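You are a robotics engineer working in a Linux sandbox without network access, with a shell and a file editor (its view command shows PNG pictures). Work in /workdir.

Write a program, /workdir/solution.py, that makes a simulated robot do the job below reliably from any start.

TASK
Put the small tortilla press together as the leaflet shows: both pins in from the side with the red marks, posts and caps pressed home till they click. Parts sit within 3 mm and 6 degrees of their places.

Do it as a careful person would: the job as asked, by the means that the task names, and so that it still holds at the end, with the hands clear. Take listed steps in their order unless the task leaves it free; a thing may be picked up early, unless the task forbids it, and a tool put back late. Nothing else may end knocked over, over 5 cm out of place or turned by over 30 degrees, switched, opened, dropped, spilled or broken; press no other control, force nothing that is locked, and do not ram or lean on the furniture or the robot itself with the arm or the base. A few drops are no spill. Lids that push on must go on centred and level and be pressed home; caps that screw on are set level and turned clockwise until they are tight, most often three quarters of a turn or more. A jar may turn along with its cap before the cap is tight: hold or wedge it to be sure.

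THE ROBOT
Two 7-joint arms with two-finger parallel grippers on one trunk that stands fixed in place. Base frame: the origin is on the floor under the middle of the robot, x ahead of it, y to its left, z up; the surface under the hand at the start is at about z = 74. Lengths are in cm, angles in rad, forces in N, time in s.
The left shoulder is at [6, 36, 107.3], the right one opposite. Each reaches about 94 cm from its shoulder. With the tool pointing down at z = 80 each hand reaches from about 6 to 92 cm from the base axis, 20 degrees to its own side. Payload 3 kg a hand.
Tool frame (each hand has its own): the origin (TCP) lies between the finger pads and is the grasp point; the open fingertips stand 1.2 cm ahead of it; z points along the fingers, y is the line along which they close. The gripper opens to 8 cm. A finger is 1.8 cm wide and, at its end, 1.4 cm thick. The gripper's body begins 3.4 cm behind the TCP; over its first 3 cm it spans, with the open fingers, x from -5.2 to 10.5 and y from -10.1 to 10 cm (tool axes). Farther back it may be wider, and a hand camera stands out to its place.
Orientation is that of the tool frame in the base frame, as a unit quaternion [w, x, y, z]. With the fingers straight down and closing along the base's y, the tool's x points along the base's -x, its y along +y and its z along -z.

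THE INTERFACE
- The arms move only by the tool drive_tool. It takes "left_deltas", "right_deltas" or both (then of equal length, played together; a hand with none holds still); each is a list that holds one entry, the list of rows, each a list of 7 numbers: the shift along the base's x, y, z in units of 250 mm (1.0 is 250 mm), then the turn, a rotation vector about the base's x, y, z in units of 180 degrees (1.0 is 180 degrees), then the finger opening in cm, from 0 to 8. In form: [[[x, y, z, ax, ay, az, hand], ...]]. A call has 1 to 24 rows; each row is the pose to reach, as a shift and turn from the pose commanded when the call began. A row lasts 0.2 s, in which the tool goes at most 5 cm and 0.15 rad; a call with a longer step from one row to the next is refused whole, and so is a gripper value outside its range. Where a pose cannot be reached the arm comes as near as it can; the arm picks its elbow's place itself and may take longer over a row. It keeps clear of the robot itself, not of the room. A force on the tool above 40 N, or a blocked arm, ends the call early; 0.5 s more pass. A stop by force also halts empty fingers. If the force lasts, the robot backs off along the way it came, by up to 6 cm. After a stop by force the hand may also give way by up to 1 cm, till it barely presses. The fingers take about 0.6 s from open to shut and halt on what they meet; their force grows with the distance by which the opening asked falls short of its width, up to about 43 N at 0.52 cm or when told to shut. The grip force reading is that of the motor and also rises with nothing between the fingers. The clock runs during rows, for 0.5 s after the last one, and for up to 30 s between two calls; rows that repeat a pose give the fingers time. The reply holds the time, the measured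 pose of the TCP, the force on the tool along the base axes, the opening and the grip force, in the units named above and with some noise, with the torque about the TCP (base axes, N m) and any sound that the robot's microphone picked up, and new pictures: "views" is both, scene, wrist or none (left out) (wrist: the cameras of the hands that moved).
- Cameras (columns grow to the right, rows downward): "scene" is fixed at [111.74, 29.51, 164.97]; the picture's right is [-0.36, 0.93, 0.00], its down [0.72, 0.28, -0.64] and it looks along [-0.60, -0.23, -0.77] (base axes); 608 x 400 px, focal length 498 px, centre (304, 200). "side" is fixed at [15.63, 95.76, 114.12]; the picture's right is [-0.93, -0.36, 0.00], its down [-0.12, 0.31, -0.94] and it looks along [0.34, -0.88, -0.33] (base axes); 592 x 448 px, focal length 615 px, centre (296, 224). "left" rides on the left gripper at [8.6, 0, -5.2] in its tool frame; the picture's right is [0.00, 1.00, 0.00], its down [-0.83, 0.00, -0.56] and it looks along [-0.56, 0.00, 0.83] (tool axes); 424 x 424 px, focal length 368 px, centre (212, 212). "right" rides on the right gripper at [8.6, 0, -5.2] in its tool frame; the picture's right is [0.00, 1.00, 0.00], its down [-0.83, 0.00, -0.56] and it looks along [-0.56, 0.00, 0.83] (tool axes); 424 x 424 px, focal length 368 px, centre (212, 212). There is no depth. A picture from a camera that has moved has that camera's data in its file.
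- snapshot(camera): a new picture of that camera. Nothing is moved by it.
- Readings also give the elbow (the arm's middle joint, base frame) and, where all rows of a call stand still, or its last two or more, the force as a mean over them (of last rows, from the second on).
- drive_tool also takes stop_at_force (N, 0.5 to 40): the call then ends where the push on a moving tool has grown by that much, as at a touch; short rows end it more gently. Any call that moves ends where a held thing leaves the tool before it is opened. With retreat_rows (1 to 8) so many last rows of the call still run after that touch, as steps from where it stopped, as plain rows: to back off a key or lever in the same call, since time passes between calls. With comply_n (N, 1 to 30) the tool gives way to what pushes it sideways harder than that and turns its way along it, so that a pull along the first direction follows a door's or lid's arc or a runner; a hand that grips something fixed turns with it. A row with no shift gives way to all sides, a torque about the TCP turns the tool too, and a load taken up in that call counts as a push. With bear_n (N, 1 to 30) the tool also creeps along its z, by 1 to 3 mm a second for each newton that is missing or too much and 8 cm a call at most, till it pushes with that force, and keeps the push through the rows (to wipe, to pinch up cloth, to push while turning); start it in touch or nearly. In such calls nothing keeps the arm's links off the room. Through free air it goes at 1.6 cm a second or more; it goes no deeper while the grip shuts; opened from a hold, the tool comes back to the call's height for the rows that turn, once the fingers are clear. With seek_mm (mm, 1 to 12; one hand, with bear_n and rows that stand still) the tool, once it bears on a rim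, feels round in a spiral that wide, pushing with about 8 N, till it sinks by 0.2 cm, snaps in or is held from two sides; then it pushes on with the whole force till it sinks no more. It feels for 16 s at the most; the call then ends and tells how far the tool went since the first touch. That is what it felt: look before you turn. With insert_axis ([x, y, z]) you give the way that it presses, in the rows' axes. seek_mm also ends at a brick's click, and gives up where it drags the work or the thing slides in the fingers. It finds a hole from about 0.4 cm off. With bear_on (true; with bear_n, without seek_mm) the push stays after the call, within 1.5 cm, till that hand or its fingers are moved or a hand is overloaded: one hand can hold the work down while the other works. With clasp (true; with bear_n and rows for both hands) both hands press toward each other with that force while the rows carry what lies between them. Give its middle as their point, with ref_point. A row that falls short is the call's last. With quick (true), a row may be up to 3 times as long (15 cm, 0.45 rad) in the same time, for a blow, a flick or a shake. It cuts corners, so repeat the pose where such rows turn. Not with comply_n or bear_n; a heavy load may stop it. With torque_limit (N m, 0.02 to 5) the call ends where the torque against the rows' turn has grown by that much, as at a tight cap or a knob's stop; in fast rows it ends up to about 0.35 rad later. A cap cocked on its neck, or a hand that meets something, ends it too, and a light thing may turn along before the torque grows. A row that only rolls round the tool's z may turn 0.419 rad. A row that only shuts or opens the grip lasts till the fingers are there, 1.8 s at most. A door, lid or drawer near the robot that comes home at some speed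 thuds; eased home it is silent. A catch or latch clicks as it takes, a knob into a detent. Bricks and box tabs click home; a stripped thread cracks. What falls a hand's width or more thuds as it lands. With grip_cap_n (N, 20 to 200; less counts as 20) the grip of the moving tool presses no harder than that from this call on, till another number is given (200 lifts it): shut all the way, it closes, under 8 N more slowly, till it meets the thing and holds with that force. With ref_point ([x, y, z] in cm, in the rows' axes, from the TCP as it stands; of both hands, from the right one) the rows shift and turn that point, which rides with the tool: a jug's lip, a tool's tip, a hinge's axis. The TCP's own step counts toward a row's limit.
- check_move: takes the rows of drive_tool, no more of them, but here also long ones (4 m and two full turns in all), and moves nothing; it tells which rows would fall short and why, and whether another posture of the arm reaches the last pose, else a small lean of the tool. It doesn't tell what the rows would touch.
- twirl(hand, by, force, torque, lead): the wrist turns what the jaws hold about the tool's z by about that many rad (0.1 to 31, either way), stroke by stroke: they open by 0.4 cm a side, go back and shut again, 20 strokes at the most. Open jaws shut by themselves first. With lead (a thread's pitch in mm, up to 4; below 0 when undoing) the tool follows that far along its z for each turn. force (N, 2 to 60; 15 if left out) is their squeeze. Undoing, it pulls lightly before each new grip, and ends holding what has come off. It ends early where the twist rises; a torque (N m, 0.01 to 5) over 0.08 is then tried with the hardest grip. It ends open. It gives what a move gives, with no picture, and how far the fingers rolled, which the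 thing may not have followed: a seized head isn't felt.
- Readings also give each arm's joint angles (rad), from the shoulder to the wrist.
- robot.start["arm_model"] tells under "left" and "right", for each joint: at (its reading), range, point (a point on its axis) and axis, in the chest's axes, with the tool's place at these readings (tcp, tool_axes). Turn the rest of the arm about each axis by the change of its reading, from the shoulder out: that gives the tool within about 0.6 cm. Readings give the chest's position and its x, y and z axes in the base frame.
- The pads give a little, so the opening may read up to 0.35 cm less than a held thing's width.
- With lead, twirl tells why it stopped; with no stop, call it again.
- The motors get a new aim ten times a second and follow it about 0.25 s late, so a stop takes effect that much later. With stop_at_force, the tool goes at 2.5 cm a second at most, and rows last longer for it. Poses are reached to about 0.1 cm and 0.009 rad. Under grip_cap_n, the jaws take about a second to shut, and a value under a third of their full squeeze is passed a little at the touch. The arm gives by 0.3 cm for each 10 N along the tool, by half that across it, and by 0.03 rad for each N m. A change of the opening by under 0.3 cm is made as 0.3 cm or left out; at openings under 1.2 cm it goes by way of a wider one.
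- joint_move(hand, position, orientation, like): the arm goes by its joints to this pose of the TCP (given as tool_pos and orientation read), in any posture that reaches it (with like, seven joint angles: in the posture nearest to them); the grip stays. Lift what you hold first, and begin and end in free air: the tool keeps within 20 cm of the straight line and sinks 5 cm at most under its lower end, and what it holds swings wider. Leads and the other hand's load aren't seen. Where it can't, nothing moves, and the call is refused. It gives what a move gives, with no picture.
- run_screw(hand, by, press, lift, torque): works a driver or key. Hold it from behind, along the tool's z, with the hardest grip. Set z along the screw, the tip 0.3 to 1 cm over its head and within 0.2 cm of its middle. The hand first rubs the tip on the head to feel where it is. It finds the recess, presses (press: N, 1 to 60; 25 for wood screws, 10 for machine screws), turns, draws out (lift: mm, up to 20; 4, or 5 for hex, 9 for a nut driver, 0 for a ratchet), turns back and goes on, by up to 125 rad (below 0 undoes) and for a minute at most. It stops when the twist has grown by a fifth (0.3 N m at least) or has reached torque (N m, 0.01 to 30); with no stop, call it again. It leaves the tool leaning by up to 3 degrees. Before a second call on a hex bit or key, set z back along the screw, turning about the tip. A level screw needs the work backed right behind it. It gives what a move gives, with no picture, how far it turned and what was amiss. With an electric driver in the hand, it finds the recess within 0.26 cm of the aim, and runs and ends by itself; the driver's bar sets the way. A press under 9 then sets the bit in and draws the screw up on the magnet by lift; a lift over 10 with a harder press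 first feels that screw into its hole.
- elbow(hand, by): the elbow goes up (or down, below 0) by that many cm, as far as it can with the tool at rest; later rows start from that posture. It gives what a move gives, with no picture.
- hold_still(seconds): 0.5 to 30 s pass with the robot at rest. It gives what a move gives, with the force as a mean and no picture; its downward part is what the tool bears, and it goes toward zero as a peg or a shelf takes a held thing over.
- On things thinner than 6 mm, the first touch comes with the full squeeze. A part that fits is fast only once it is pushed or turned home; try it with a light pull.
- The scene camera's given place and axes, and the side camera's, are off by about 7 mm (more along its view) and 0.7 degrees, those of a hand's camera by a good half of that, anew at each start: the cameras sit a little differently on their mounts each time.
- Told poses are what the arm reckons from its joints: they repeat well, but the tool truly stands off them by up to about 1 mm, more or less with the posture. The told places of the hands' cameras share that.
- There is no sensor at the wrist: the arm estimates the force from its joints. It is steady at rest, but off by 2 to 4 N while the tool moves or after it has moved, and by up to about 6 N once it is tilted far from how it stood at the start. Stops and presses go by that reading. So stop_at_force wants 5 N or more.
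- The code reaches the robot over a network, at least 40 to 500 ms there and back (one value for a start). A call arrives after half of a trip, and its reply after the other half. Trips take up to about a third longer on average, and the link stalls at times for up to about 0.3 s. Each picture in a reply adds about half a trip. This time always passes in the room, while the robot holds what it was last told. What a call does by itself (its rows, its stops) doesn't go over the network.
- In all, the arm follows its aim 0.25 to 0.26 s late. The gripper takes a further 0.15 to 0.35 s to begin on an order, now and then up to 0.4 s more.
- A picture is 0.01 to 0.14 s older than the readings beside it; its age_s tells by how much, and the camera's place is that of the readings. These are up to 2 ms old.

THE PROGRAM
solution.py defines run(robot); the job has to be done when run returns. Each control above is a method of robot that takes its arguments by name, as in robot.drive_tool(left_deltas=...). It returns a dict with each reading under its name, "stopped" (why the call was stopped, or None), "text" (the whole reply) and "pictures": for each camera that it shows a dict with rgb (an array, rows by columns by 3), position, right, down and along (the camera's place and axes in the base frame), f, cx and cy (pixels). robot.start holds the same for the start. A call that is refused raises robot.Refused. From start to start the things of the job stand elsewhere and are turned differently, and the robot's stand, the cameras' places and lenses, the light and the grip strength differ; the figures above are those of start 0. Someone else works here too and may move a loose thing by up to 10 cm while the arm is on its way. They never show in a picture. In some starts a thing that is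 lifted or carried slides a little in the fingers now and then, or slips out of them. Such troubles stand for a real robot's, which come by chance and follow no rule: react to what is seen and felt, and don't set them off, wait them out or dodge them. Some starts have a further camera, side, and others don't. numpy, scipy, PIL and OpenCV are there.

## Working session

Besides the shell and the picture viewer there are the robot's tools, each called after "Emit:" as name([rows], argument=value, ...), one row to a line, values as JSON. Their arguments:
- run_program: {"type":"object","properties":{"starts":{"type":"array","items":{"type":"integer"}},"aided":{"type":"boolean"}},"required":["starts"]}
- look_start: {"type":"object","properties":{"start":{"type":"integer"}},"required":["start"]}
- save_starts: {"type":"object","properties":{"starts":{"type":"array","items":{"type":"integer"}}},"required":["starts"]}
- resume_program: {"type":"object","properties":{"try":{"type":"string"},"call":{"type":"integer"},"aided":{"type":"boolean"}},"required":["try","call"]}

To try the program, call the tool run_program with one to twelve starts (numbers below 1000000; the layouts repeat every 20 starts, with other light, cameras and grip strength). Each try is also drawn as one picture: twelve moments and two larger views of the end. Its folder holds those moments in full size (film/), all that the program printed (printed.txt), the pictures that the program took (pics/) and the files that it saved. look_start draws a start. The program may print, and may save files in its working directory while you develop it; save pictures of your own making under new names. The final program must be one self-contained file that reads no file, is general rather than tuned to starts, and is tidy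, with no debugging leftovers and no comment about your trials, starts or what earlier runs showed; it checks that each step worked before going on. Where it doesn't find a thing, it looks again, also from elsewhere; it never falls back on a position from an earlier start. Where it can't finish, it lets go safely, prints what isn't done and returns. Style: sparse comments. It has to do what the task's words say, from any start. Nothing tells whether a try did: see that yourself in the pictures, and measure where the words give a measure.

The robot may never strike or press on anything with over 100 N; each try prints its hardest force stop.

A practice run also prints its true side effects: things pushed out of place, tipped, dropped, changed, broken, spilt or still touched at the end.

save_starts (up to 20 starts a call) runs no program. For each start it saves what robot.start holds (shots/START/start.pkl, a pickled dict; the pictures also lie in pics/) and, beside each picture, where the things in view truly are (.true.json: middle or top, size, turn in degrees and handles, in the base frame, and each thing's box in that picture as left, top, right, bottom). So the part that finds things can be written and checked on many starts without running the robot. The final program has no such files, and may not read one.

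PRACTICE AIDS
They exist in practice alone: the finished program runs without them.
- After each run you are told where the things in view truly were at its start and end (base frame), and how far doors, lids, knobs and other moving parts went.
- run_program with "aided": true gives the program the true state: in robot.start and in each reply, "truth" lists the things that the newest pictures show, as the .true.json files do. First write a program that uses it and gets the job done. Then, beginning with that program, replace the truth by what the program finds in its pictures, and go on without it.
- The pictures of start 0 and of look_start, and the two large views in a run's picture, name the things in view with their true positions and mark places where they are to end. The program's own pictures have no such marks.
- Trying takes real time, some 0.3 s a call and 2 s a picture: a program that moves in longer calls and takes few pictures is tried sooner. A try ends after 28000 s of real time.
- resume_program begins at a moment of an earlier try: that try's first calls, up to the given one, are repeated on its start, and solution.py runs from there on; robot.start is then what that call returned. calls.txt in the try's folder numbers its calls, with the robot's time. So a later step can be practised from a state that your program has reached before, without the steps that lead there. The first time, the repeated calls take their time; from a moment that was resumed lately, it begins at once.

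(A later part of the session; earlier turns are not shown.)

View /workdir/tmp/a.png

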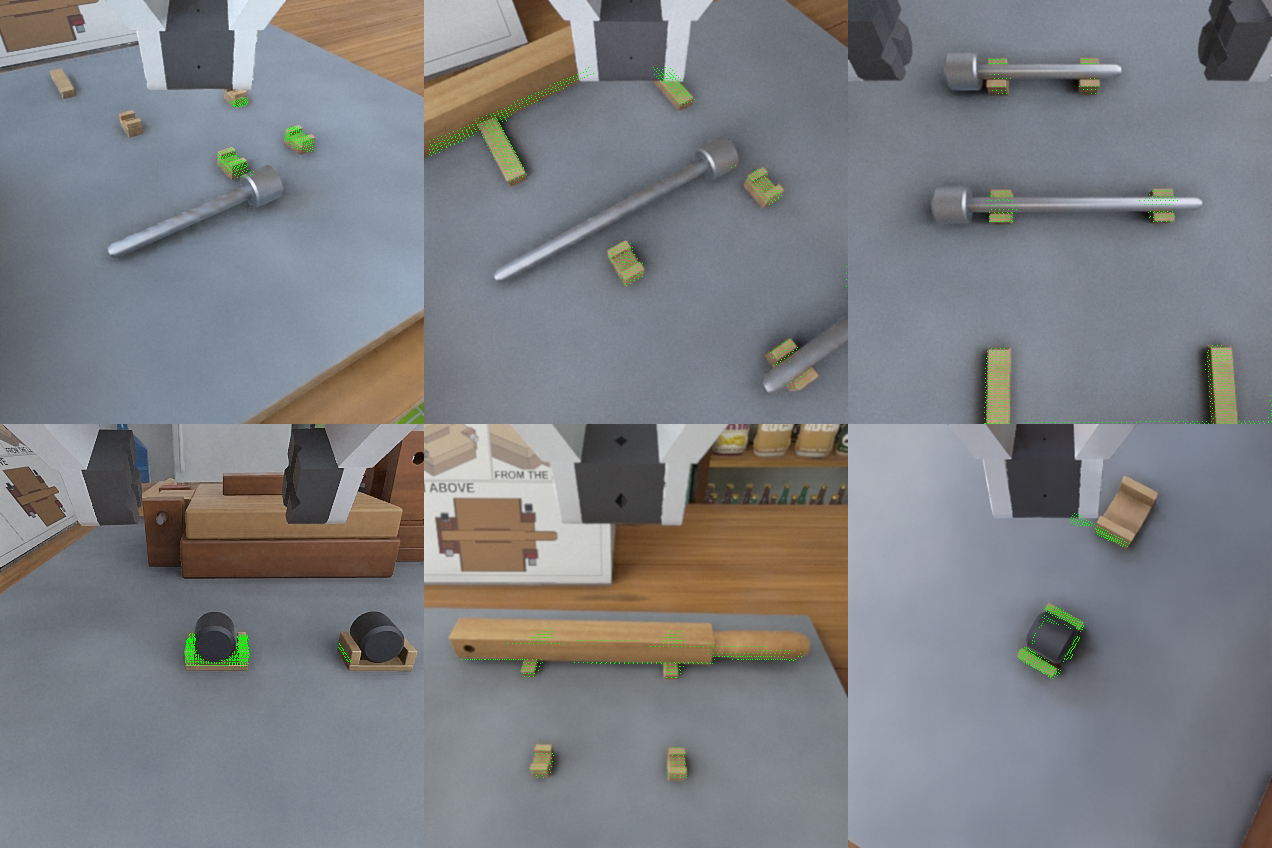

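```bash
cd /workdir && ls && wc -l src/*.py && cat build.sh lg.sh resume.py && ls runs | tail -8
```

```text
__pycache__
ba1.py
ba2.py
ba3.py
ba4.py
build.sh
debug.py
dev_exp.py
devlib.py
exp1.py
exp10.py
exp2.py
exp3.py
exp4.py
exp5.py
exp6.py
exp7.py
exp8.py
exp9.py
explib.py
geo.py
lg.sh
mk.sh
old
pics
resume.py
runs
sheet.py
shots
show.py
solution.py
src
start0
tmp
  292 src/a_shapes.py
  286 src/b_vision.py
  151 src/c_motion.py
  218 src/d_parts.py
  325 src/e_bench.py
  151 src/f_plans.py
  415 src/g_job.py
 1838 total
#!/bin/bash
# build.sh [final]
if [ "$1" = final ]; then cat src/*.py | grep -v '#D$' > solution.py; else cat src/*.py debug.py > solution.py; fi
python3 -m py_compile solution.py && wc -l solution.py
#!/bin/bash
# lg.sh RUN START [from_s [to_s]]
f=runs/$(printf %03d $1)_start$2/log.txt
awk -v a=${3:-0} -v b=${4:-99999} '{ if ($1 ~ /^[0-9]+s$/) t=$1+0; if (t>=a && t<=b) print }' $f | sed -E 's/  +/ /g; s/\[ /[/g; s/ \]/]/g' | cut -c1-200
"resume.py RUN START TIME [python to run on job first]: dev build that goes on from the last look before TIME"
import sys,pickle,base64,subprocess,zlib,re
run,s,t=map(int,sys.argv[1:4]);Ls=[]
with open(f'runs/{run:03d}_start{s}/looks.pkl','rb') as f:
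    while True:
        try: Ls.append(pickle.load(f))
        except EOFError: break
L=[L for L in Ls if L['reply']['time']<=t+.5][-1];tm=L['reply']['time']
call=[l.split()[0] for l in open(f'runs/{run:03d}_start{s}/calls.txt') if l.split()[0].isdigit() and abs(float(l.split()[1])-tm)<.35 and 'drive' in l][-1]
st=pickle.load(open(f'shots/{s%20}/start.pkl','rb'))
st['pictures']={k:{a:b for a,b in Ls[0 if k=='left' else 2]['reply']['pictures'][k].items() if a!='rgb'} for k in ('left','right')}
first=[x for x in Ls if x['reply']['time']>80][0]
blob=base64.b64encode(zlib.compress(pickle.dumps((st,L['state'],L['level'],L['mounts'],first['state'])))).decode()
subprocess.run('./build.sh')
open('solution.py','a').write(f'''
import base64,zlib
def run(robot):
    st,state,level,mounts,first=pickle.loads(zlib.decompress(base64.b64decode("{blob}")))
    class P:
        start=st
        def __getattr__(s,k): return getattr(robot,k)
    job=j=Job(P());DEBUG(j);j.log.append({{'text':'','stopped':None,**robot.start}});j.level=level;j.surveyed=True
    for h,m in zip(j.hands,mounts): h.mount=m
    by={{t.name:t for t in j.things+[j.board]}};by.update(left=j.left,right=j.right)
    for S in (first,state):
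        for n,lost,local,c in S: by[n].lost,by[n].local,by[n].carrier=lost,local,by.get(c)
        if S is first: j.cradles=[p.body() for p in (j.lever,*j.pins,*j.caps) if p.known]
    for h in j.hands: h.asked=0.0 if j.held(h) or h.opening<.2 else min(8.0,h.opening)
    {sys.argv[4] if len(sys.argv)>4 else 'pass'}
    job.assemble();job.clear_away();print('missing',[p.name for p in job.missing])
''')
print('try',f'{run:03d}_start{s}','call',call,'time',tm)
024_start5
024_start6
024_start7
024_start8
024_start9
025_start6
026_start6
027_start6
```

```bash
cd /workdir && cat src/a_shapes.py src/b_vision.py
```

```text
"""Puts the tortilla press together with two arms and their hand cameras. Lengths are in cm."""
import collections
import contextlib
import itertools

import cv2
import numpy as np
from scipy.spatial.transform import Rotation

inv = np.linalg.inv
norm = np.linalg.norm


# ---------------------------------------------------------------- frames

def shift(x=0.0, y=0.0, z=0.0):
    T = np.eye(4)
    T[:3, 3] = x, y, z
    return T


def twist(v):
    T = shift(*v[:3])
    T[:3, :3] = Rotation.from_rotvec(v[3:]).as_matrix()
    return T


def turn(axis, degrees):
    return twist(np.eye(6)[3 + 'xyz'.index(axis)] * np.radians(degrees))


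def place(T, points):
    return np.asarray(points, float) @ T[:3, :3].T + T[:3, 3]


def moved(T, position):
    T = T.copy()
    T[:3, 3] = position
    return T


def rotvec(T):
    return Rotation.from_matrix(T[:3, :3]).as_rotvec()


def angle(A, B):
    return np.degrees(norm(rotvec(inv(A) @ B)))


def raised(T, height):
    return moved(T, [T[0, 3], T[1, 3], max(T[2, 3], height)])


def gap(A, B):
    return norm(A[:3, 3] - B[:3, 3])


def cheapest(options):
    return sorted(options, key=lambda option: option[0])


def best(options):
    return max(options, key=lambda option: option[0])


def heading(v):
    return np.degrees(np.arctan2(v[1], v[0]))


def wrap(degrees):
    return (degrees + 180) % 360 - 180


# ---------------------------------------------------------------- shapes
# An edge sample is a row: the point, the edge's direction, and a step out of the solid.

def line(a, b, out=(0, 0, 0.02), step=0.3):
    a, b = np.array(a, float), np.array(b, float)
    n = max(2, round(norm(b - a) / step) - 1)
    points = a + (b - a) * np.arange(1, n + 1)[:, None] / (n + 1)
    return np.hstack([points, np.tile((b - a) / norm(b - a), (n, 1)), np.tile(out, (n, 1))])


def ring(centre, axis, radius, side=1, count=20):
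    n, u, v = np.roll(np.eye(3), -axis, axis=0)
    a = np.arange(count)[:, None] * 2 * np.pi / count
    points = np.array(centre) + radius * (np.cos(a) * u + np.sin(a) * v)
    return np.hstack([points, np.cos(a) * v - np.sin(a) * u, np.tile(0.02 * side * n, (count, 1))])


def oblong(x0, x1, y0, y1, z, step=0.3):
    corners = [(x0, y0, z), (x1, y0, z), (x1, y1, z), (x0, y1, z)]
    return np.vstack([line(corners[k - 1], corners[k], step=step) for k in range(4)])


def box_edges(box, bevel, step):
    edges = []
    for along, i, j in ((0, 1, 2), (1, 2, 0), (2, 0, 1)):
        for si, sj in itertools.product((0, 1), repeat=2):
            out, a = np.zeros(3), np.zeros(3)
            out[[i, j]] = 2 * si - 1, 2 * sj - 1
            a[[i, j]] = box[si][i], box[sj][j]
            a -= bevel * out
            b = a.copy()
            a[along], b[along] = box[0][along], box[1][along]
            edges.append(line(a, b, out * (bevel + 0.01), step))
    return np.vstack(edges)


def ray_hits(points, eye, boxes):
    """Which of the points a box hides from the eye."""
    rays = eye - points
    rays[np.abs(rays) < 1e-9] = 1e-9
    hit = np.zeros(len(points), bool)
    for low, high in boxes:
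        a, b = (low - points) / rays, (high - points) / rays
        enter, leave = np.minimum(a, b).max(1), np.maximum(a, b).min(1)
        hit |= (leave > np.maximum(enter, 0)) & (enter < 1)
    return hit


def solid(boxes, pose):
    """Boxes as rows of a centre and three half edges."""
    boxes = np.asarray(boxes, float)
    halves = (boxes[:, 1] - boxes[:, 0])[:, :, None] / 2 * pose[:3, :3].T
    return np.concatenate([place(pose, boxes.mean(1))[:, None], halves], 1)


def clearance(A, B):
    """How far two solids stand apart at least; below 0 where they overlap."""
    a, b = np.repeat(A, len(B), 0), np.tile(B, (len(A), 1, 1))
    edges = np.concatenate([a[:, 1:], b[:, 1:]], 1)
    axes = np.concatenate([edges, np.cross(a[:, 1:, None], b[:, None, 1:]).reshape(-1, 9, 3)], 1)
    size = norm(axes, axis=2)
    apart = abs(axes @ (a[:, 0] - b[:, 0])[..., None])[..., 0] - abs(axes @ edges.transpose(0, 2, 1)).sum(2)
    return np.where(size > 1e-6, apart / (size + 1e-12), -99).max(1).min()


def lowest(A):
    return (A[:, 0, 2] - abs(A[:, 1:, 2]).sum(1)).min()


class Shape:
    """Boxes (low, high), rods (axis, from, to, radius, bevels), drawn lines, boxes without edges,
    and groups of spots with their colour, on the thing and on the ground beside it."""

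    def __init__(self, boxes=(), rods=(), marks=(), bulk=(), spots=(), beside=(), bevel=0.03, step=0.3):
        self.rods, self.spots, self.beside, self.step = rods, spots, beside, step
        self.fixed = np.vstack([np.zeros((0, 9)), *marks, *(box_edges(b, bevel, step) for b in boxes)])
        boxes = [np.array(b, float) for b in (*boxes, *bulk)]
        self.cores = boxes + [self.rod_box(rod, 0.68, 0.1) for rod in rods]
        self.bounds = boxes + [self.rod_box(rod, 1.0, 0.0) for rod in rods]

    @staticmethod
    def rod_box(rod, scale, inset):
        axis, start, end, radius, _ = rod
        box = np.array([[-radius * scale] * 3, [radius * scale] * 3])
        box[:, axis] = start + inset, end - inset
        return box

    def edges(self, eye):
        """The edge samples that an eye at this point of the shape's frame sees."""
        found = [self.fixed]
        for axis, start, end, radius, bevels in self.rods:
            n, count = np.eye(3)[axis], max(8, int(7 * radius / self.step))
            across = eye - n * eye[axis]
            u = across / (norm(across) + 1e-9)
            c = min(1.0, radius / (norm(across) + 1e-9))
            for side, at, bevel in zip((-1, 1), (start, end), bevels):
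                r = c * u + side * np.sqrt(1 - c * c) * np.cross(n, u)
                found.append(line(n * (start + bevels[0]) + radius * r, n * (end - bevels[1]) + radius * r, 0.02 * r, self.step))
                rim = ring(n * (at - side * bevel), axis, radius, side, count)
                facing, ahead = (rim[:, :3] - n * rim[0, axis]) @ u > c * radius, side * (eye[axis] - at) > 0
                found.append(rim[facing | (ahead and not bevel)])
                if bevel and ahead:
                    found.append(ring(n * at, axis, radius - bevel, side, count))
        found = np.vstack(found)
        return found[~ray_hits(found[:, :3] + found[:, 6:], eye, self.cores)]


class Assembly:
    """Shapes that are joined, each at its pose."""
    beside = ()

    def __init__(self, members):
        self.members = members
        spots = [(name, place(T, points), T) for shape, T in members for name, points in shape.spots]
        spots = [(name, points[self.shows(points, [0, 0, 1000], T)]) for name, points, T in spots]
        self.spots = [(name, np.vstack([p for n, p in spots if n == name])) for name in ('light', 'dark')]

    def shows(self, points, eye, own):
        hidden = np.zeros(len(points), bool)
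        for shape, T in self.members:
            if T is not own:
                hidden |= ray_hits(place(inv(T), points), place(inv(T), eye), shape.cores)
        return ~hidden

    def edges(self, eye):
        found = []
        for shape, T in self.members:
            samples = (shape.edges(place(inv(T), eye)).reshape(-1, 3, 3) @ T[:3, :3].T).reshape(-1, 9)
            samples[:, :3] += T[:3, 3]
            found.append(samples[self.shows(samples[:, :3] + samples[:, 6:], eye, T)])
        return np.vstack(found)


def grid(xs, ys, z):
    return np.array([(x, y, z) for x in xs for y in ys], float)


def holes(faces, y, z):
    return [ring((x, y, z), 0, 0.39, side) for x, side in faces]


def pin_shape(tip):
    along = np.linspace(-0.5, tip - 0.5, 10)
    shaft = [('shiny', grid(xs, [0], 0.1)) for xs in np.split(np.linspace(1.5, tip - 0.4, 15), 3)]
    return Shape(rods=[(0, -0.82, 0.8, 0.89, (0.14, 0.1)), (0, 0.8, tip, 0.34, (0, 0.19))],
                 spots=[('grey', grid(along, [0], 0)), *shaft, ('dull', grid(np.linspace(1, 3, 5) + tip, [0], 0.1))],
                 beside=[('grey', grid(along, [y], -0.5)) for y in (-1.7, 1.7)], step=0.15)


HINGE = (9.0, 3.8)
SOCKET_X, SOCKET_Y, SOCKET_TOP, SOCKET_FLOOR = 2.12, -9.8, 2.7, 1.1
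POST_HEIGHT, POST_HOLE = 8.05, 6.3
PIVOT = (SOCKET_Y, SOCKET_FLOOR + POST_HOLE)
BOARD_HALF, BOARD_HEIGHT, LEAFLET_TILT = np.array([16.5, 42]), 1.2, 29

# Every part's x axis runs along its pin. The base has its red marks at +x and its ears at +y.
BASE = Shape(
    boxes=[((-8, -7.5, 0), (8, 7.5, 2.7)), ((-4, -12, 0), (4, -7.5, 2.7)),
           ((-5, 7.45, 0), (-3, 10.4, 5)), ((3, 7.45, 0), (5, 10.4, 5))],
    marks=[ring((0, -0.2, 2.78), 2, 6.6, count=130), *holes([(-5, -1), (-3, 1), (3, -1), (5, 1)], *HINGE),
           *(oblong(x - 0.9, x + 0.9, SOCKET_Y - 1.5, SOCKET_Y + 1.5, SOCKET_TOP, 0.2) for x in (-SOCKET_X, SOCKET_X))],
    spots=[('light', grid([-4, 0, 4], [-4, 0, 4], 2.8)),
           ('dark', np.vstack([grid([-6.8, 6.8], [-6.4, 6.2], 2.7), grid([0], [-11, -9], 2.7), grid([-4], [8, 9.5], 5)]))])
POST = Shape(
    boxes=[((-0.85, -1.46, 0), (0.85, 1.46, POST_HEIGHT))], marks=holes([(-0.85, -1), (0.85, 1)], 0, POST_HOLE),
    spots=[('dark', np.vstack([grid([-0.4, 0.4], [-0.9, 0.9], z) for z in (1, 4, 7.6)]))], bevel=0.01, step=0.2)
LID = Shape(
    boxes=[((-8, -7.1, 0), (8, 7.1, 1.95)), ((-2.9, 7.1, 0), (2.9, 10.17, 1.95)), ((-1.5, -3.43, 1.95), (1.5, 4.57, 3.48))],
    marks=[*holes([(-2.9, -1), (2.9, 1)], 9.1, 1.0), oblong(-1.51, 1.51, -3.44, 4.58, 1.95)],
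    spots=[('light', np.vstack([grid([-6.5, -4, 4, 6.5], [-5.5, 0, 5.5], 2), grid([-2, 0, 2], [8, 9.5], 2)])),
           ('dark', grid([-0.8, 0.8], [-2.5, 0.5, 3.5], 3.5))])
LEVER = Shape(
    boxes=[((-1.1, -1.2, -1.1), (1.1, 17.8, 1.1))], rods=[(1, 17.8, 24.75, 1.03, (0, 0.3))],
    marks=holes([(-1.1, -1), (1.1, 1)], 0, 0), spots=[('light', grid([-0.4, 0.4], np.linspace(-0.5, 24, 12), 0.95))],
    beside=[('grey', grid([x], np.linspace(-0.5, 24, 10), 0)) for x in (-2.7, 2.7)])
LONG_PIN, SHORT_PIN = pin_shape(12.1), pin_shape(8.1)
CAP = Shape(rods=[(0, -0.84, 0.73, 0.9, (0.15, 0))], marks=[ring((0.73, 0, 0), 0, 0.31)], step=0.12,
            spots=[('black', grid([-0.5, 0, 0.5], [-0.5, 0, 0.5], 0))],
            beside=[('bare', ring((0, 0, -0.5), 2, 2.4, count=12)[:, :3])])
BOARD = Shape(
    marks=[*(line((x, -42, 0), (x, 42, 0), step=2) for x in (-16.5, 16.5)),
           *(line((-16.5, y, 0), (16.5, y, 0), step=0.8) for y in (-42, 42))],
    spots=[('grey', grid(np.linspace(-15, 15, 8), [y], 0)) for y in (-40.5, 40.5)],
    beside=[('wood', grid(np.linspace(-15, 15, 8), [y], 0)) for y in (-43.5, 43.5)])
LEAFLET = Shape(
    marks=[line((0, -21, 0), (0, 21, 0), (-0.1, 0, 0), 0.6), *(line((0, y, 0), (0, y, 20), (-0.1, 0, 0), 0.6) for y in (-21, 21))],
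    bulk=[((0, -21, 0), (6, 21, 31))], spots=[('grey', grid([0], np.linspace(-20, 20, 15), 0.8))],
    beside=[('wood', grid([-0.8], np.linspace(-20, 20, 15), -0.4)), ('wood', grid([0], [-25, -23, 23, 25], 0.8))])


def finger_shape(opening):
    """The crisp edges of the two pads, as a hand's own camera sees them."""
    marks = []
    for side in (-1, 1):
        y = side * (opening / 2 + np.array([0.2, 0.3, 0.8, 0.944, 1.4]))
        marks += [line((0.88, y[3], -0.59), (0.88, y[3], 0.98), step=0.08),
                  line((0.88, y[0], 0.98), (0.88, y[4], 0.98), step=0.08),
                  line((0.68, y[2], -0.59), (-0.79, y[2], -0.59), step=0.12),
                  line((-0.79, y[1], -0.59), (-0.79, y[2], -0.59), step=0.1)]
    return Shape(marks=marks)


def finger_boxes(opening):
    half = opening / 2
    boxes = [((-0.9, half, -0.6), (0.9, half + 1.33, 1.2)), ((-1.0, half + 0.8, -1.5), (1.0, half + 2.1, -0.6)),
             ((-1.1, half + 1.2, -3.4), (1.1, half + 2.7, -1.5))]
    mirrored = [((low[0], -high[1], low[2]), (high[0], -low[1], high[2])) for low, high in boxes]
    return [np.array(b) for b in boxes + mirrored]


HAND_BOXES = [np.array(b, float) for b in (
    ((-2.4, -10.2, -10), (2.4, 10.2, -3.4)), ((-5.3, -1.8, -8.8), (-2.4, 1.8, -4.6)),
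    ((6.4, -1.8, -8.2), (10.6, 1.8, -3.8)), ((2.4, -0.8, -10), (6.4, 0.8, -6)),
    ((-6, -8, -17), (6, 8, -10)), ((-5.5, -5.5, -30), (5.5, 5.5, -17)))]
PADDED_HAND = [box + [[-0.5], [0.5]] for box in HAND_BOXES]


def hand_body(pose, opening):
    return solid(PADDED_HAND + finger_boxes(opening), pose)


# ---------------------------------------------------------------- pictures

CAMERA = shift(8.65, 0, -5.09) @ turn('y', -34.23) @ turn('z', 90)
# How many pixels far a fit looks for edges, step by step.
FINE, NARROW, WIDE = (3, 2, 2), (6, 4, 3, 2, 2), (12, 9, 6, 4, 3, 2, 2)
OPPONENT = np.array([[0.33, 0.34, 0.33], [1, -1, 0], [0.4, 0.4, -0.8]], np.float32)


def ramp(value, zero, one):
    return np.clip((value - zero) / (one - zero), 0, 1)


def pick_pixels(image, uv, how=cv2.INTER_LINEAR):
    uv = uv.astype(np.float32)
    return cv2.remap(image, uv[..., 0], uv[..., 1], how, borderMode=cv2.BORDER_REPLICATE)


class Eye:
    """A hand's camera at some pose of that hand, with the things that may stand in its way."""

    def __init__(self, hand, tool, things):
        self.hand, self.tool, self.things, self.opening = hand, tool, things, hand.opening
        self.hands = [(hand, finger_boxes(hand.opening), tool),
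                      (hand.other, HAND_BOXES + finger_boxes(hand.other.opening), hand.other.pose)]

    @property
    def camera(self):
        return self.tool @ self.hand.mount

    def project(self, points):
        local = place(inv(self.camera), points)
        return local[..., :2] / np.maximum(local[..., 2:], 1e-3) * self.hand.focal + self.hand.centre

    def sees(self, points, subject=None, margin=4):
        uv = self.project(points)
        seen = ((uv > margin) & (uv < 2 * self.hand.centre - margin)).all(1)
        things = [(t, t.shape.cores, t.pose) for t in self.things if t.known and not t.rides_on(subject)]
        for owner, boxes, pose in self.hands + things:
            if owner is not subject and seen.any():
                back = inv(pose)
                seen[seen] = ~ray_hits(place(back, points[seen]), place(back, self.camera[:3, 3]), boxes)
        return seen

    def outline(self, shape, pose, subject):
        """For each edge sample in view: its point, its pixel, the edge's direction in the picture,
        and how many pixels the edge goes sideways as the point moves."""
        camera = self.camera
        samples = shape.edges(place(inv(pose), camera[:3, 3]))
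        samples = samples[self.sees(place(pose, samples[:, :3] + samples[:, 6:]), subject)]
        points = place(pose, samples[:, :3])
        uv = self.project(points)
        tangent = self.project(points + 0.01 * samples[:, 3:6] @ pose[:3, :3].T) - uv
        keep = norm(tangent, axis=1) > 0.02
        points, uv, tangent = points[keep], uv[keep], tangent[keep] / norm(tangent[keep], axis=1, keepdims=True)
        normal = tangent[:, ::-1] * [-1, 1]
        slope = np.c_[normal * self.hand.focal, -((uv - self.hand.centre) * normal).sum(1)]
        return points, uv, tangent, slope / place(inv(camera), points)[:, 2:] @ camera[:3, :3].T

    def information(self, thing, point):
        points, _, _, slopes = self.outline(thing.figure, thing.pose, thing)
        J = twist_slopes(points, slopes, shift(*point))
        return J.T @ J


class View(Eye):
    """A hand camera's picture."""

    def __init__(self, hand, reply, things):
        picture = reply['pictures'][hand.side]
        axes = np.array([picture[k] for k in ('right', 'down', 'along')], float).T
        tool = shift(*reply[hand.side + '_tool_pos'])
        tool[:3, :3] = Rotation.from_matrix(axes @ CAMERA[:3, :3].T).as_matrix()
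        super().__init__(hand, tool, things)
        self.rgb = picture['rgb'].astype(np.float32)
        self.image = cv2.GaussianBlur(self.rgb, (0, 0), 0.6) @ OPPONENT.T
        self.slopes = np.gradient(self.image, axis=(1, 0))
        self.colours = self.colour_classes()

    def colour_classes(self):
        log = np.log(cv2.GaussianBlur(self.rgb, (0, 0), 1.0) + 8)
        r, g, b = log[:300].reshape(-1, 3).T
        neutral = (abs(r - b + 0.08) < 0.2) & (abs(2 * g - r - b) < 0.2) & (g > 4.1) & (g < 5.4)
        white = np.median(np.c_[r, g, b][neutral], 0) if neutral.sum() > 3000 else np.array([4.89, 4.92, 4.97])
        r, g, b = np.moveaxis(log - white.astype(np.float32), 2, 0)
        hue, grey = (r - g) / np.maximum(r - b, 0.1), ramp(abs(r - b), 0.25, 0.12)
        black = grey * ramp(g, -0.1, -0.45)
        ridge = cv2.morphologyEx(g, cv2.MORPH_TOPHAT, cv2.getStructuringElement(cv2.MORPH_ELLIPSE, (21, 21)))
        shine = 0.75 * cv2.dilate(grey * ramp(ridge, 0.06, 0.16), np.ones((3, 3)))
        return {'grey': grey, 'wood': 1 - grey, 'black': black, 'bare': grey - black,
                'shiny': 0.25 + shine, 'dull': 1 - shine,
                'dark': ramp(r - g, 0.17, 0.28) * ramp(hue, 0.43, 0.5),
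                'light': ramp(r - b, 0.15, 0.28) * ramp(r - g, 0.36, 0.27) * ramp(g, -0.35, -0.1)}

    def colour(self, name, points):
        return pick_pixels(self.colours[name], self.project(points)[None])[0]

    def measure(self, shape, pose, reach, subject=None):
        """For each edge sample in view: its point, how far the picture's edge lies from it (pixels),
        how strong that edge is, and how that distance changes as the point moves."""
        points, uv, tangent, slopes = self.outline(shape, pose, subject)
        if not len(points):
            return points, np.zeros(0), np.zeros(0), slopes
        normal = tangent[:, ::-1] * [-1, 1]
        offsets = np.arange(-reach - 0.5, reach + 0.6, 0.5)
        path = uv[:, None] + normal[:, None] * offsets[:, None]
        gx, gy = (sum(pick_pixels(s, path + k * tangent[:, None], cv2.INTER_CUBIC) for k in (-1, 0, 1)) / 3
                  for s in self.slopes)
        across, along = (norm(gx * d[:, :1, None] + gy * d[:, 1:, None], axis=2) for d in (normal, tangent))
        peak = (across[:, 1:-1] >= across[:, :-2]) & (across[:, 1:-1] > across[:, 2:])
        strength = np.maximum(across - along, 0)[:, 1:-1] * peak
        edge = (np.sqrt(strength) * np.exp(-0.5 * (offsets[1:-1] / reach) ** 2)).argmax(1)
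        rows = np.arange(len(points))
        a, b, c = (across[rows, edge + k] for k in range(3))
        miss = offsets[edge + 1] + np.clip(0.25 * (a - c) / np.minimum(a - 2 * b + c, -1e-6), -0.25, 0.25)
        return points, miss, ramp(strength[rows, edge], 1.0, 8.0), slopes

    def contrast(self, pose, centre, subject):
        """How a hole in a face across the x axis stands out from its rim; None where it isn't seen."""
        inner, outer = (place(pose, ring(centre, 0, radius, count=8)[:, :3]) for radius in (0.15, 0.6))
        sight = place(inv(pose), self.camera[:3, 3]) - centre
        if sight[0] * np.sign(centre[0]) < 0.35 * norm(sight) or not self.sees(inner, subject).all():
            return None
        inner, outer = (np.median(pick_pixels(self.image[..., 0], self.project(p)[None])) for p in (inner, outer))
        return abs(float(np.log((outer + 4) / (inner + 4))))


def twist_slopes(points, slopes, frame):
    return np.hstack([slopes @ frame[:3, :3], np.cross(points - frame[:3, 3], slopes) @ frame[:3, :3]])


def robust_step(J, miss, weight, reach, spread, so_far):
    stiffness = 1 / np.maximum(spread, 1e-6) ** 2
    step = np.zeros(J.shape[1])
    for scale in (1.0, 0.6, 0.4, 0.3, 0.25, 0.25):
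        w = weight / (1 + ((J @ step - miss) / (scale * reach)) ** 2) ** 1.5 * min(1, 2 / reach)
        step = np.linalg.solve(J.T @ (J * w[:, None]) + np.diag(stiffness), J.T @ (w * miss) - stiffness * so_far)
    return step


def spread(x, y, z, rx, ry, rz):
    return np.r_[x, y, z, np.radians([rx, ry, rz])]


def agreement(miss, weight):
    return weight * np.exp(-0.5 * (miss / 0.8) ** 2)


def support(miss, weight):
    return float(np.mean(agreement(miss, weight))) if len(miss) >= 12 else 0.0


def evenness(shape, pose, views, subject):
    """How well the weakest quarter of the outline is seen, against the whole of it."""
    weakest, whole = 0.0, 1e-6
    for view in views:
        points, miss, weight, _ = view.measure(shape, pose, 2, subject)
        if len(points) >= 24:
            uv = view.project(points)
            x, y = np.linalg.svd(uv - uv.mean(0), full_matrices=False)[0].T
            sectors = np.array_split(np.argsort(np.arctan2(y, x)), 8)
            shares = sorted(np.mean(agreement(miss[k], weight[k])) for k in sectors)
            weakest, whole = weakest + len(points) * np.mean(shares[:2]), whole + len(points) * np.mean(shares)
    return weakest / whole


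def fit(shape, pose, views, freedom, reaches, subject=None, carriers=None, pivot=None):
    """Moves the pose till the shape's edges lie on those of the views; returns it and how well they do.
    With carriers, the pose counts from these frames, one a view. Freedom is in the axes of the pivot."""
    carriers = carriers or [np.eye(4)] * len(views)
    pivot = shift(*pose[:3, 3]) if pivot is None else pivot
    first, total = pose, np.zeros(6)
    for k, reach in enumerate((*reaches, 2)):
        found = [v.measure(shape, c @ pose, reach, subject) for v, c in zip(views, carriers)]
        miss, weight = (np.concatenate([f[i] for f in found]) for i in (1, 2))
        if len(miss) < 12 or k == len(reaches):
            return pose, support(miss, weight)
        here = pivot @ shift(*total[:3])
        J = np.vstack([twist_slopes(f[0], f[3], c @ here) for f, c in zip(found, carriers)])
        total += robust_step(J, miss, weight, reach, freedom, total)
        pose = pivot @ twist(total) @ inv(pivot) @ first


def calibrate(hand, views, part):
    """Finds how the camera sits on the hand, from the fingers and the base. Returns the base's pose and the fit."""
    freedom = np.r_[spread(0.5, 0.5, 0.5, 0.5, 0.5, 0.5), spread(3, 3, 0.3, 0.05, 0.05, 10), [0.03] * 3 * len(views)]
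    total, first, base, hand.mount = np.zeros(len(freedom)), part.pose, part.pose, CAMERA
    for reach, finger_reach in ((14, 0), (10, 0), (7, 0), (5, 14), (4, 8), (3, 5), (2, 3), (2, 2)):
        rows, misses, weights = [], [], []
        for k, view in enumerate(views):
            own = slice(12 + 3 * k, 15 + 3 * k)
            targets = [(BASE, shift(*total[own]) @ base, reach, part)]
            if finger_reach:
                targets.append((finger_shape(view.opening), view.tool, finger_reach, hand))
            for shape, pose, width, subject in targets:
                points, miss, weight, slopes = view.measure(shape, pose, width, subject)
                J = np.zeros((len(miss), len(total)))
                J[:, :6] = -twist_slopes(points, slopes, view.camera)
                if shape is BASE:
                    J[:, 6:12], J[:, own] = twist_slopes(points, slopes, shift(*base[:3, 3])), slopes
                rows.append(J)
                misses.append(miss)
                weights.append(weight)
        miss, weight = np.concatenate(misses), np.concatenate(weights)
        total += robust_step(np.vstack(rows), miss, weight, max(reach, finger_reach / 2), freedom, total)
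        hand.mount = CAMERA @ twist(total[:6])
        base = shift(*first[:3, 3]) @ twist(total[6:12]) @ moved(first, 0)
    return base, support(miss, weight)


def colour_match(groups, pose, views, subject, least, counts=lambda points: True):
    """How well the groups of spots show their colours, from 1 down to the least for each that doesn't."""
    match = 1.0
    for name, spots in groups:
        points = place(pose, spots)
        values = np.concatenate([v.colour(name, points)[v.sees(points, subject) & counts(points)] for v in views])
        match *= least + (1 - least) * min(1.0, values.mean() / 0.8) if len(values) > 2 else 1
    return match


class Plan:
    """The views laid flat on level planes over a part of the table, for searching it."""
    BINS = 12

    def __init__(self, views, low, high, subject, cell):
        self.views, self.subject, self.cell, self.planes = views, subject, cell, {}
        self.xs, self.ys = (np.arange(low[k], high[k], cell) for k in range(2))
        self.points = np.dstack(np.meshgrid(self.xs, self.ys, 0, indexing='ij'))

    def plane(self, height):
        if height not in self.planes:
            points = self.points + [0, 0, height]
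            count, layers = np.zeros(points.shape[:2], np.float32), {}
            for view in self.views:
                coarse = points[::3, ::3]
                seen = view.sees(coarse.reshape(-1, 3), self.subject, 8).reshape(coarse.shape[:2])
                seen = np.kron(seen, np.ones((3, 3), np.float32))[:len(self.xs), :len(self.ys)]
                uv = view.project(points)
                blur = max(0.3, 0.4 * self.cell * view.hand.focal / max(view.camera[2, 3] - height, 5))
                gx, gy = np.gradient(pick_pixels(cv2.GaussianBlur(view.image, (0, 0), blur), uv), axis=(0, 1))
                c, s = (gy * gy - gx * gx).sum(2), -2 * (gx * gy).sum(2)
                size = np.hypot(c, s) + 1e-6
                gain = ramp(np.sqrt(size), 2, 10) / size
                new = {k: gain * np.maximum(c * np.cos(a) + s * np.sin(a), 0) ** 2 / size
                       for k, a in enumerate(np.arange(self.BINS, dtype=np.float32) * 2 * np.pi / self.BINS)}
                new.update({name: pick_pixels(image, uv) for name, image in view.colours.items()})
                for key, layer in new.items():
                    layers[key] = layers.get(key, 0) + seen * layer
                count += seen
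            self.planes[height] = {key: cv2.GaussianBlur(layer / np.maximum(count, 1), (0, 0), 0.7)
                                   for key, layer in layers.items()}
        return self.planes[height]

    def search(self, shape, rest, ground, area, yaws, count=8):
        """The likeliest poses of a shape that rests like this in the area, turned about the vertical."""
        rest = shift(z=ground) @ rest
        samples = shape.edges(place(inv(rest), [0, 0, 1000]))
        points, directions = place(rest, samples[:, :3]), samples[:, 3:6] @ rest[:3, :3].T
        level = abs(directions[:, 2]) < 0.5
        chosen = np.flatnonzero(level & (points[:, 2] >= min(points[level, 2].max() - 0.01, ground + 0.5)))
        chosen = chosen[np.linspace(0, len(chosen) - 1, min(len(chosen), 70)).astype(int)]
        probes = [(points[k], heading(directions[k]), 1 / len(chosen)) for k in chosen]
        for share, groups in ((0.5, shape.spots), (0.3, shape.beside)):
            probes += [(point, name, share / len(spots) / len(groups)) for name, spots in groups for point in place(rest, spots)]
        middle = np.mean([p[0] for p in probes], 0) * [1, 1, 0]
        radius = max(norm((p[0] - middle)[:2]) for p in probes)
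        nx, ny, peaks = len(self.xs), len(self.ys), []
        for yaw in np.arange(*yaws, min(10.0, np.degrees(2.5 * self.cell / radius))):
            spin, score = turn('z', yaw) @ shift(*-middle), np.zeros((nx, ny), np.float32)
            for point, kind, share in probes:
                key = kind if isinstance(kind, str) else round((kind + yaw) * self.BINS / 180) % self.BINS
                i, j = np.round(place(spin, point)[:2] / self.cell).astype(int)
                layer = self.plane(0.5 * round(point[2] / 0.5))[key][max(i, 0):nx + i, max(j, 0):ny + j]
                score[max(-i, 0):nx - i, max(-j, 0):ny - j] += np.float32(share) * layer
            score *= area
            for _ in range(5):
                i, j = np.unravel_index(score.argmax(), score.shape)
                at = shift(self.xs[i], self.ys[j], 0)
                peaks.append((score[i, j], yaw, at, at @ spin @ rest))
                score[max(0, i - 8):i + 9, max(0, j - 8):j + 9] = 0
        kept = []
        for peak in sorted(peaks, key=lambda p: -p[0]):
            if len(kept) < count and all(gap(peak[2], k[2]) > 1.5 or abs(wrap(peak[1] - k[1])) > 60 for k in kept):
                kept.append(peak)
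        return [peak[3] for peak in kept]
```

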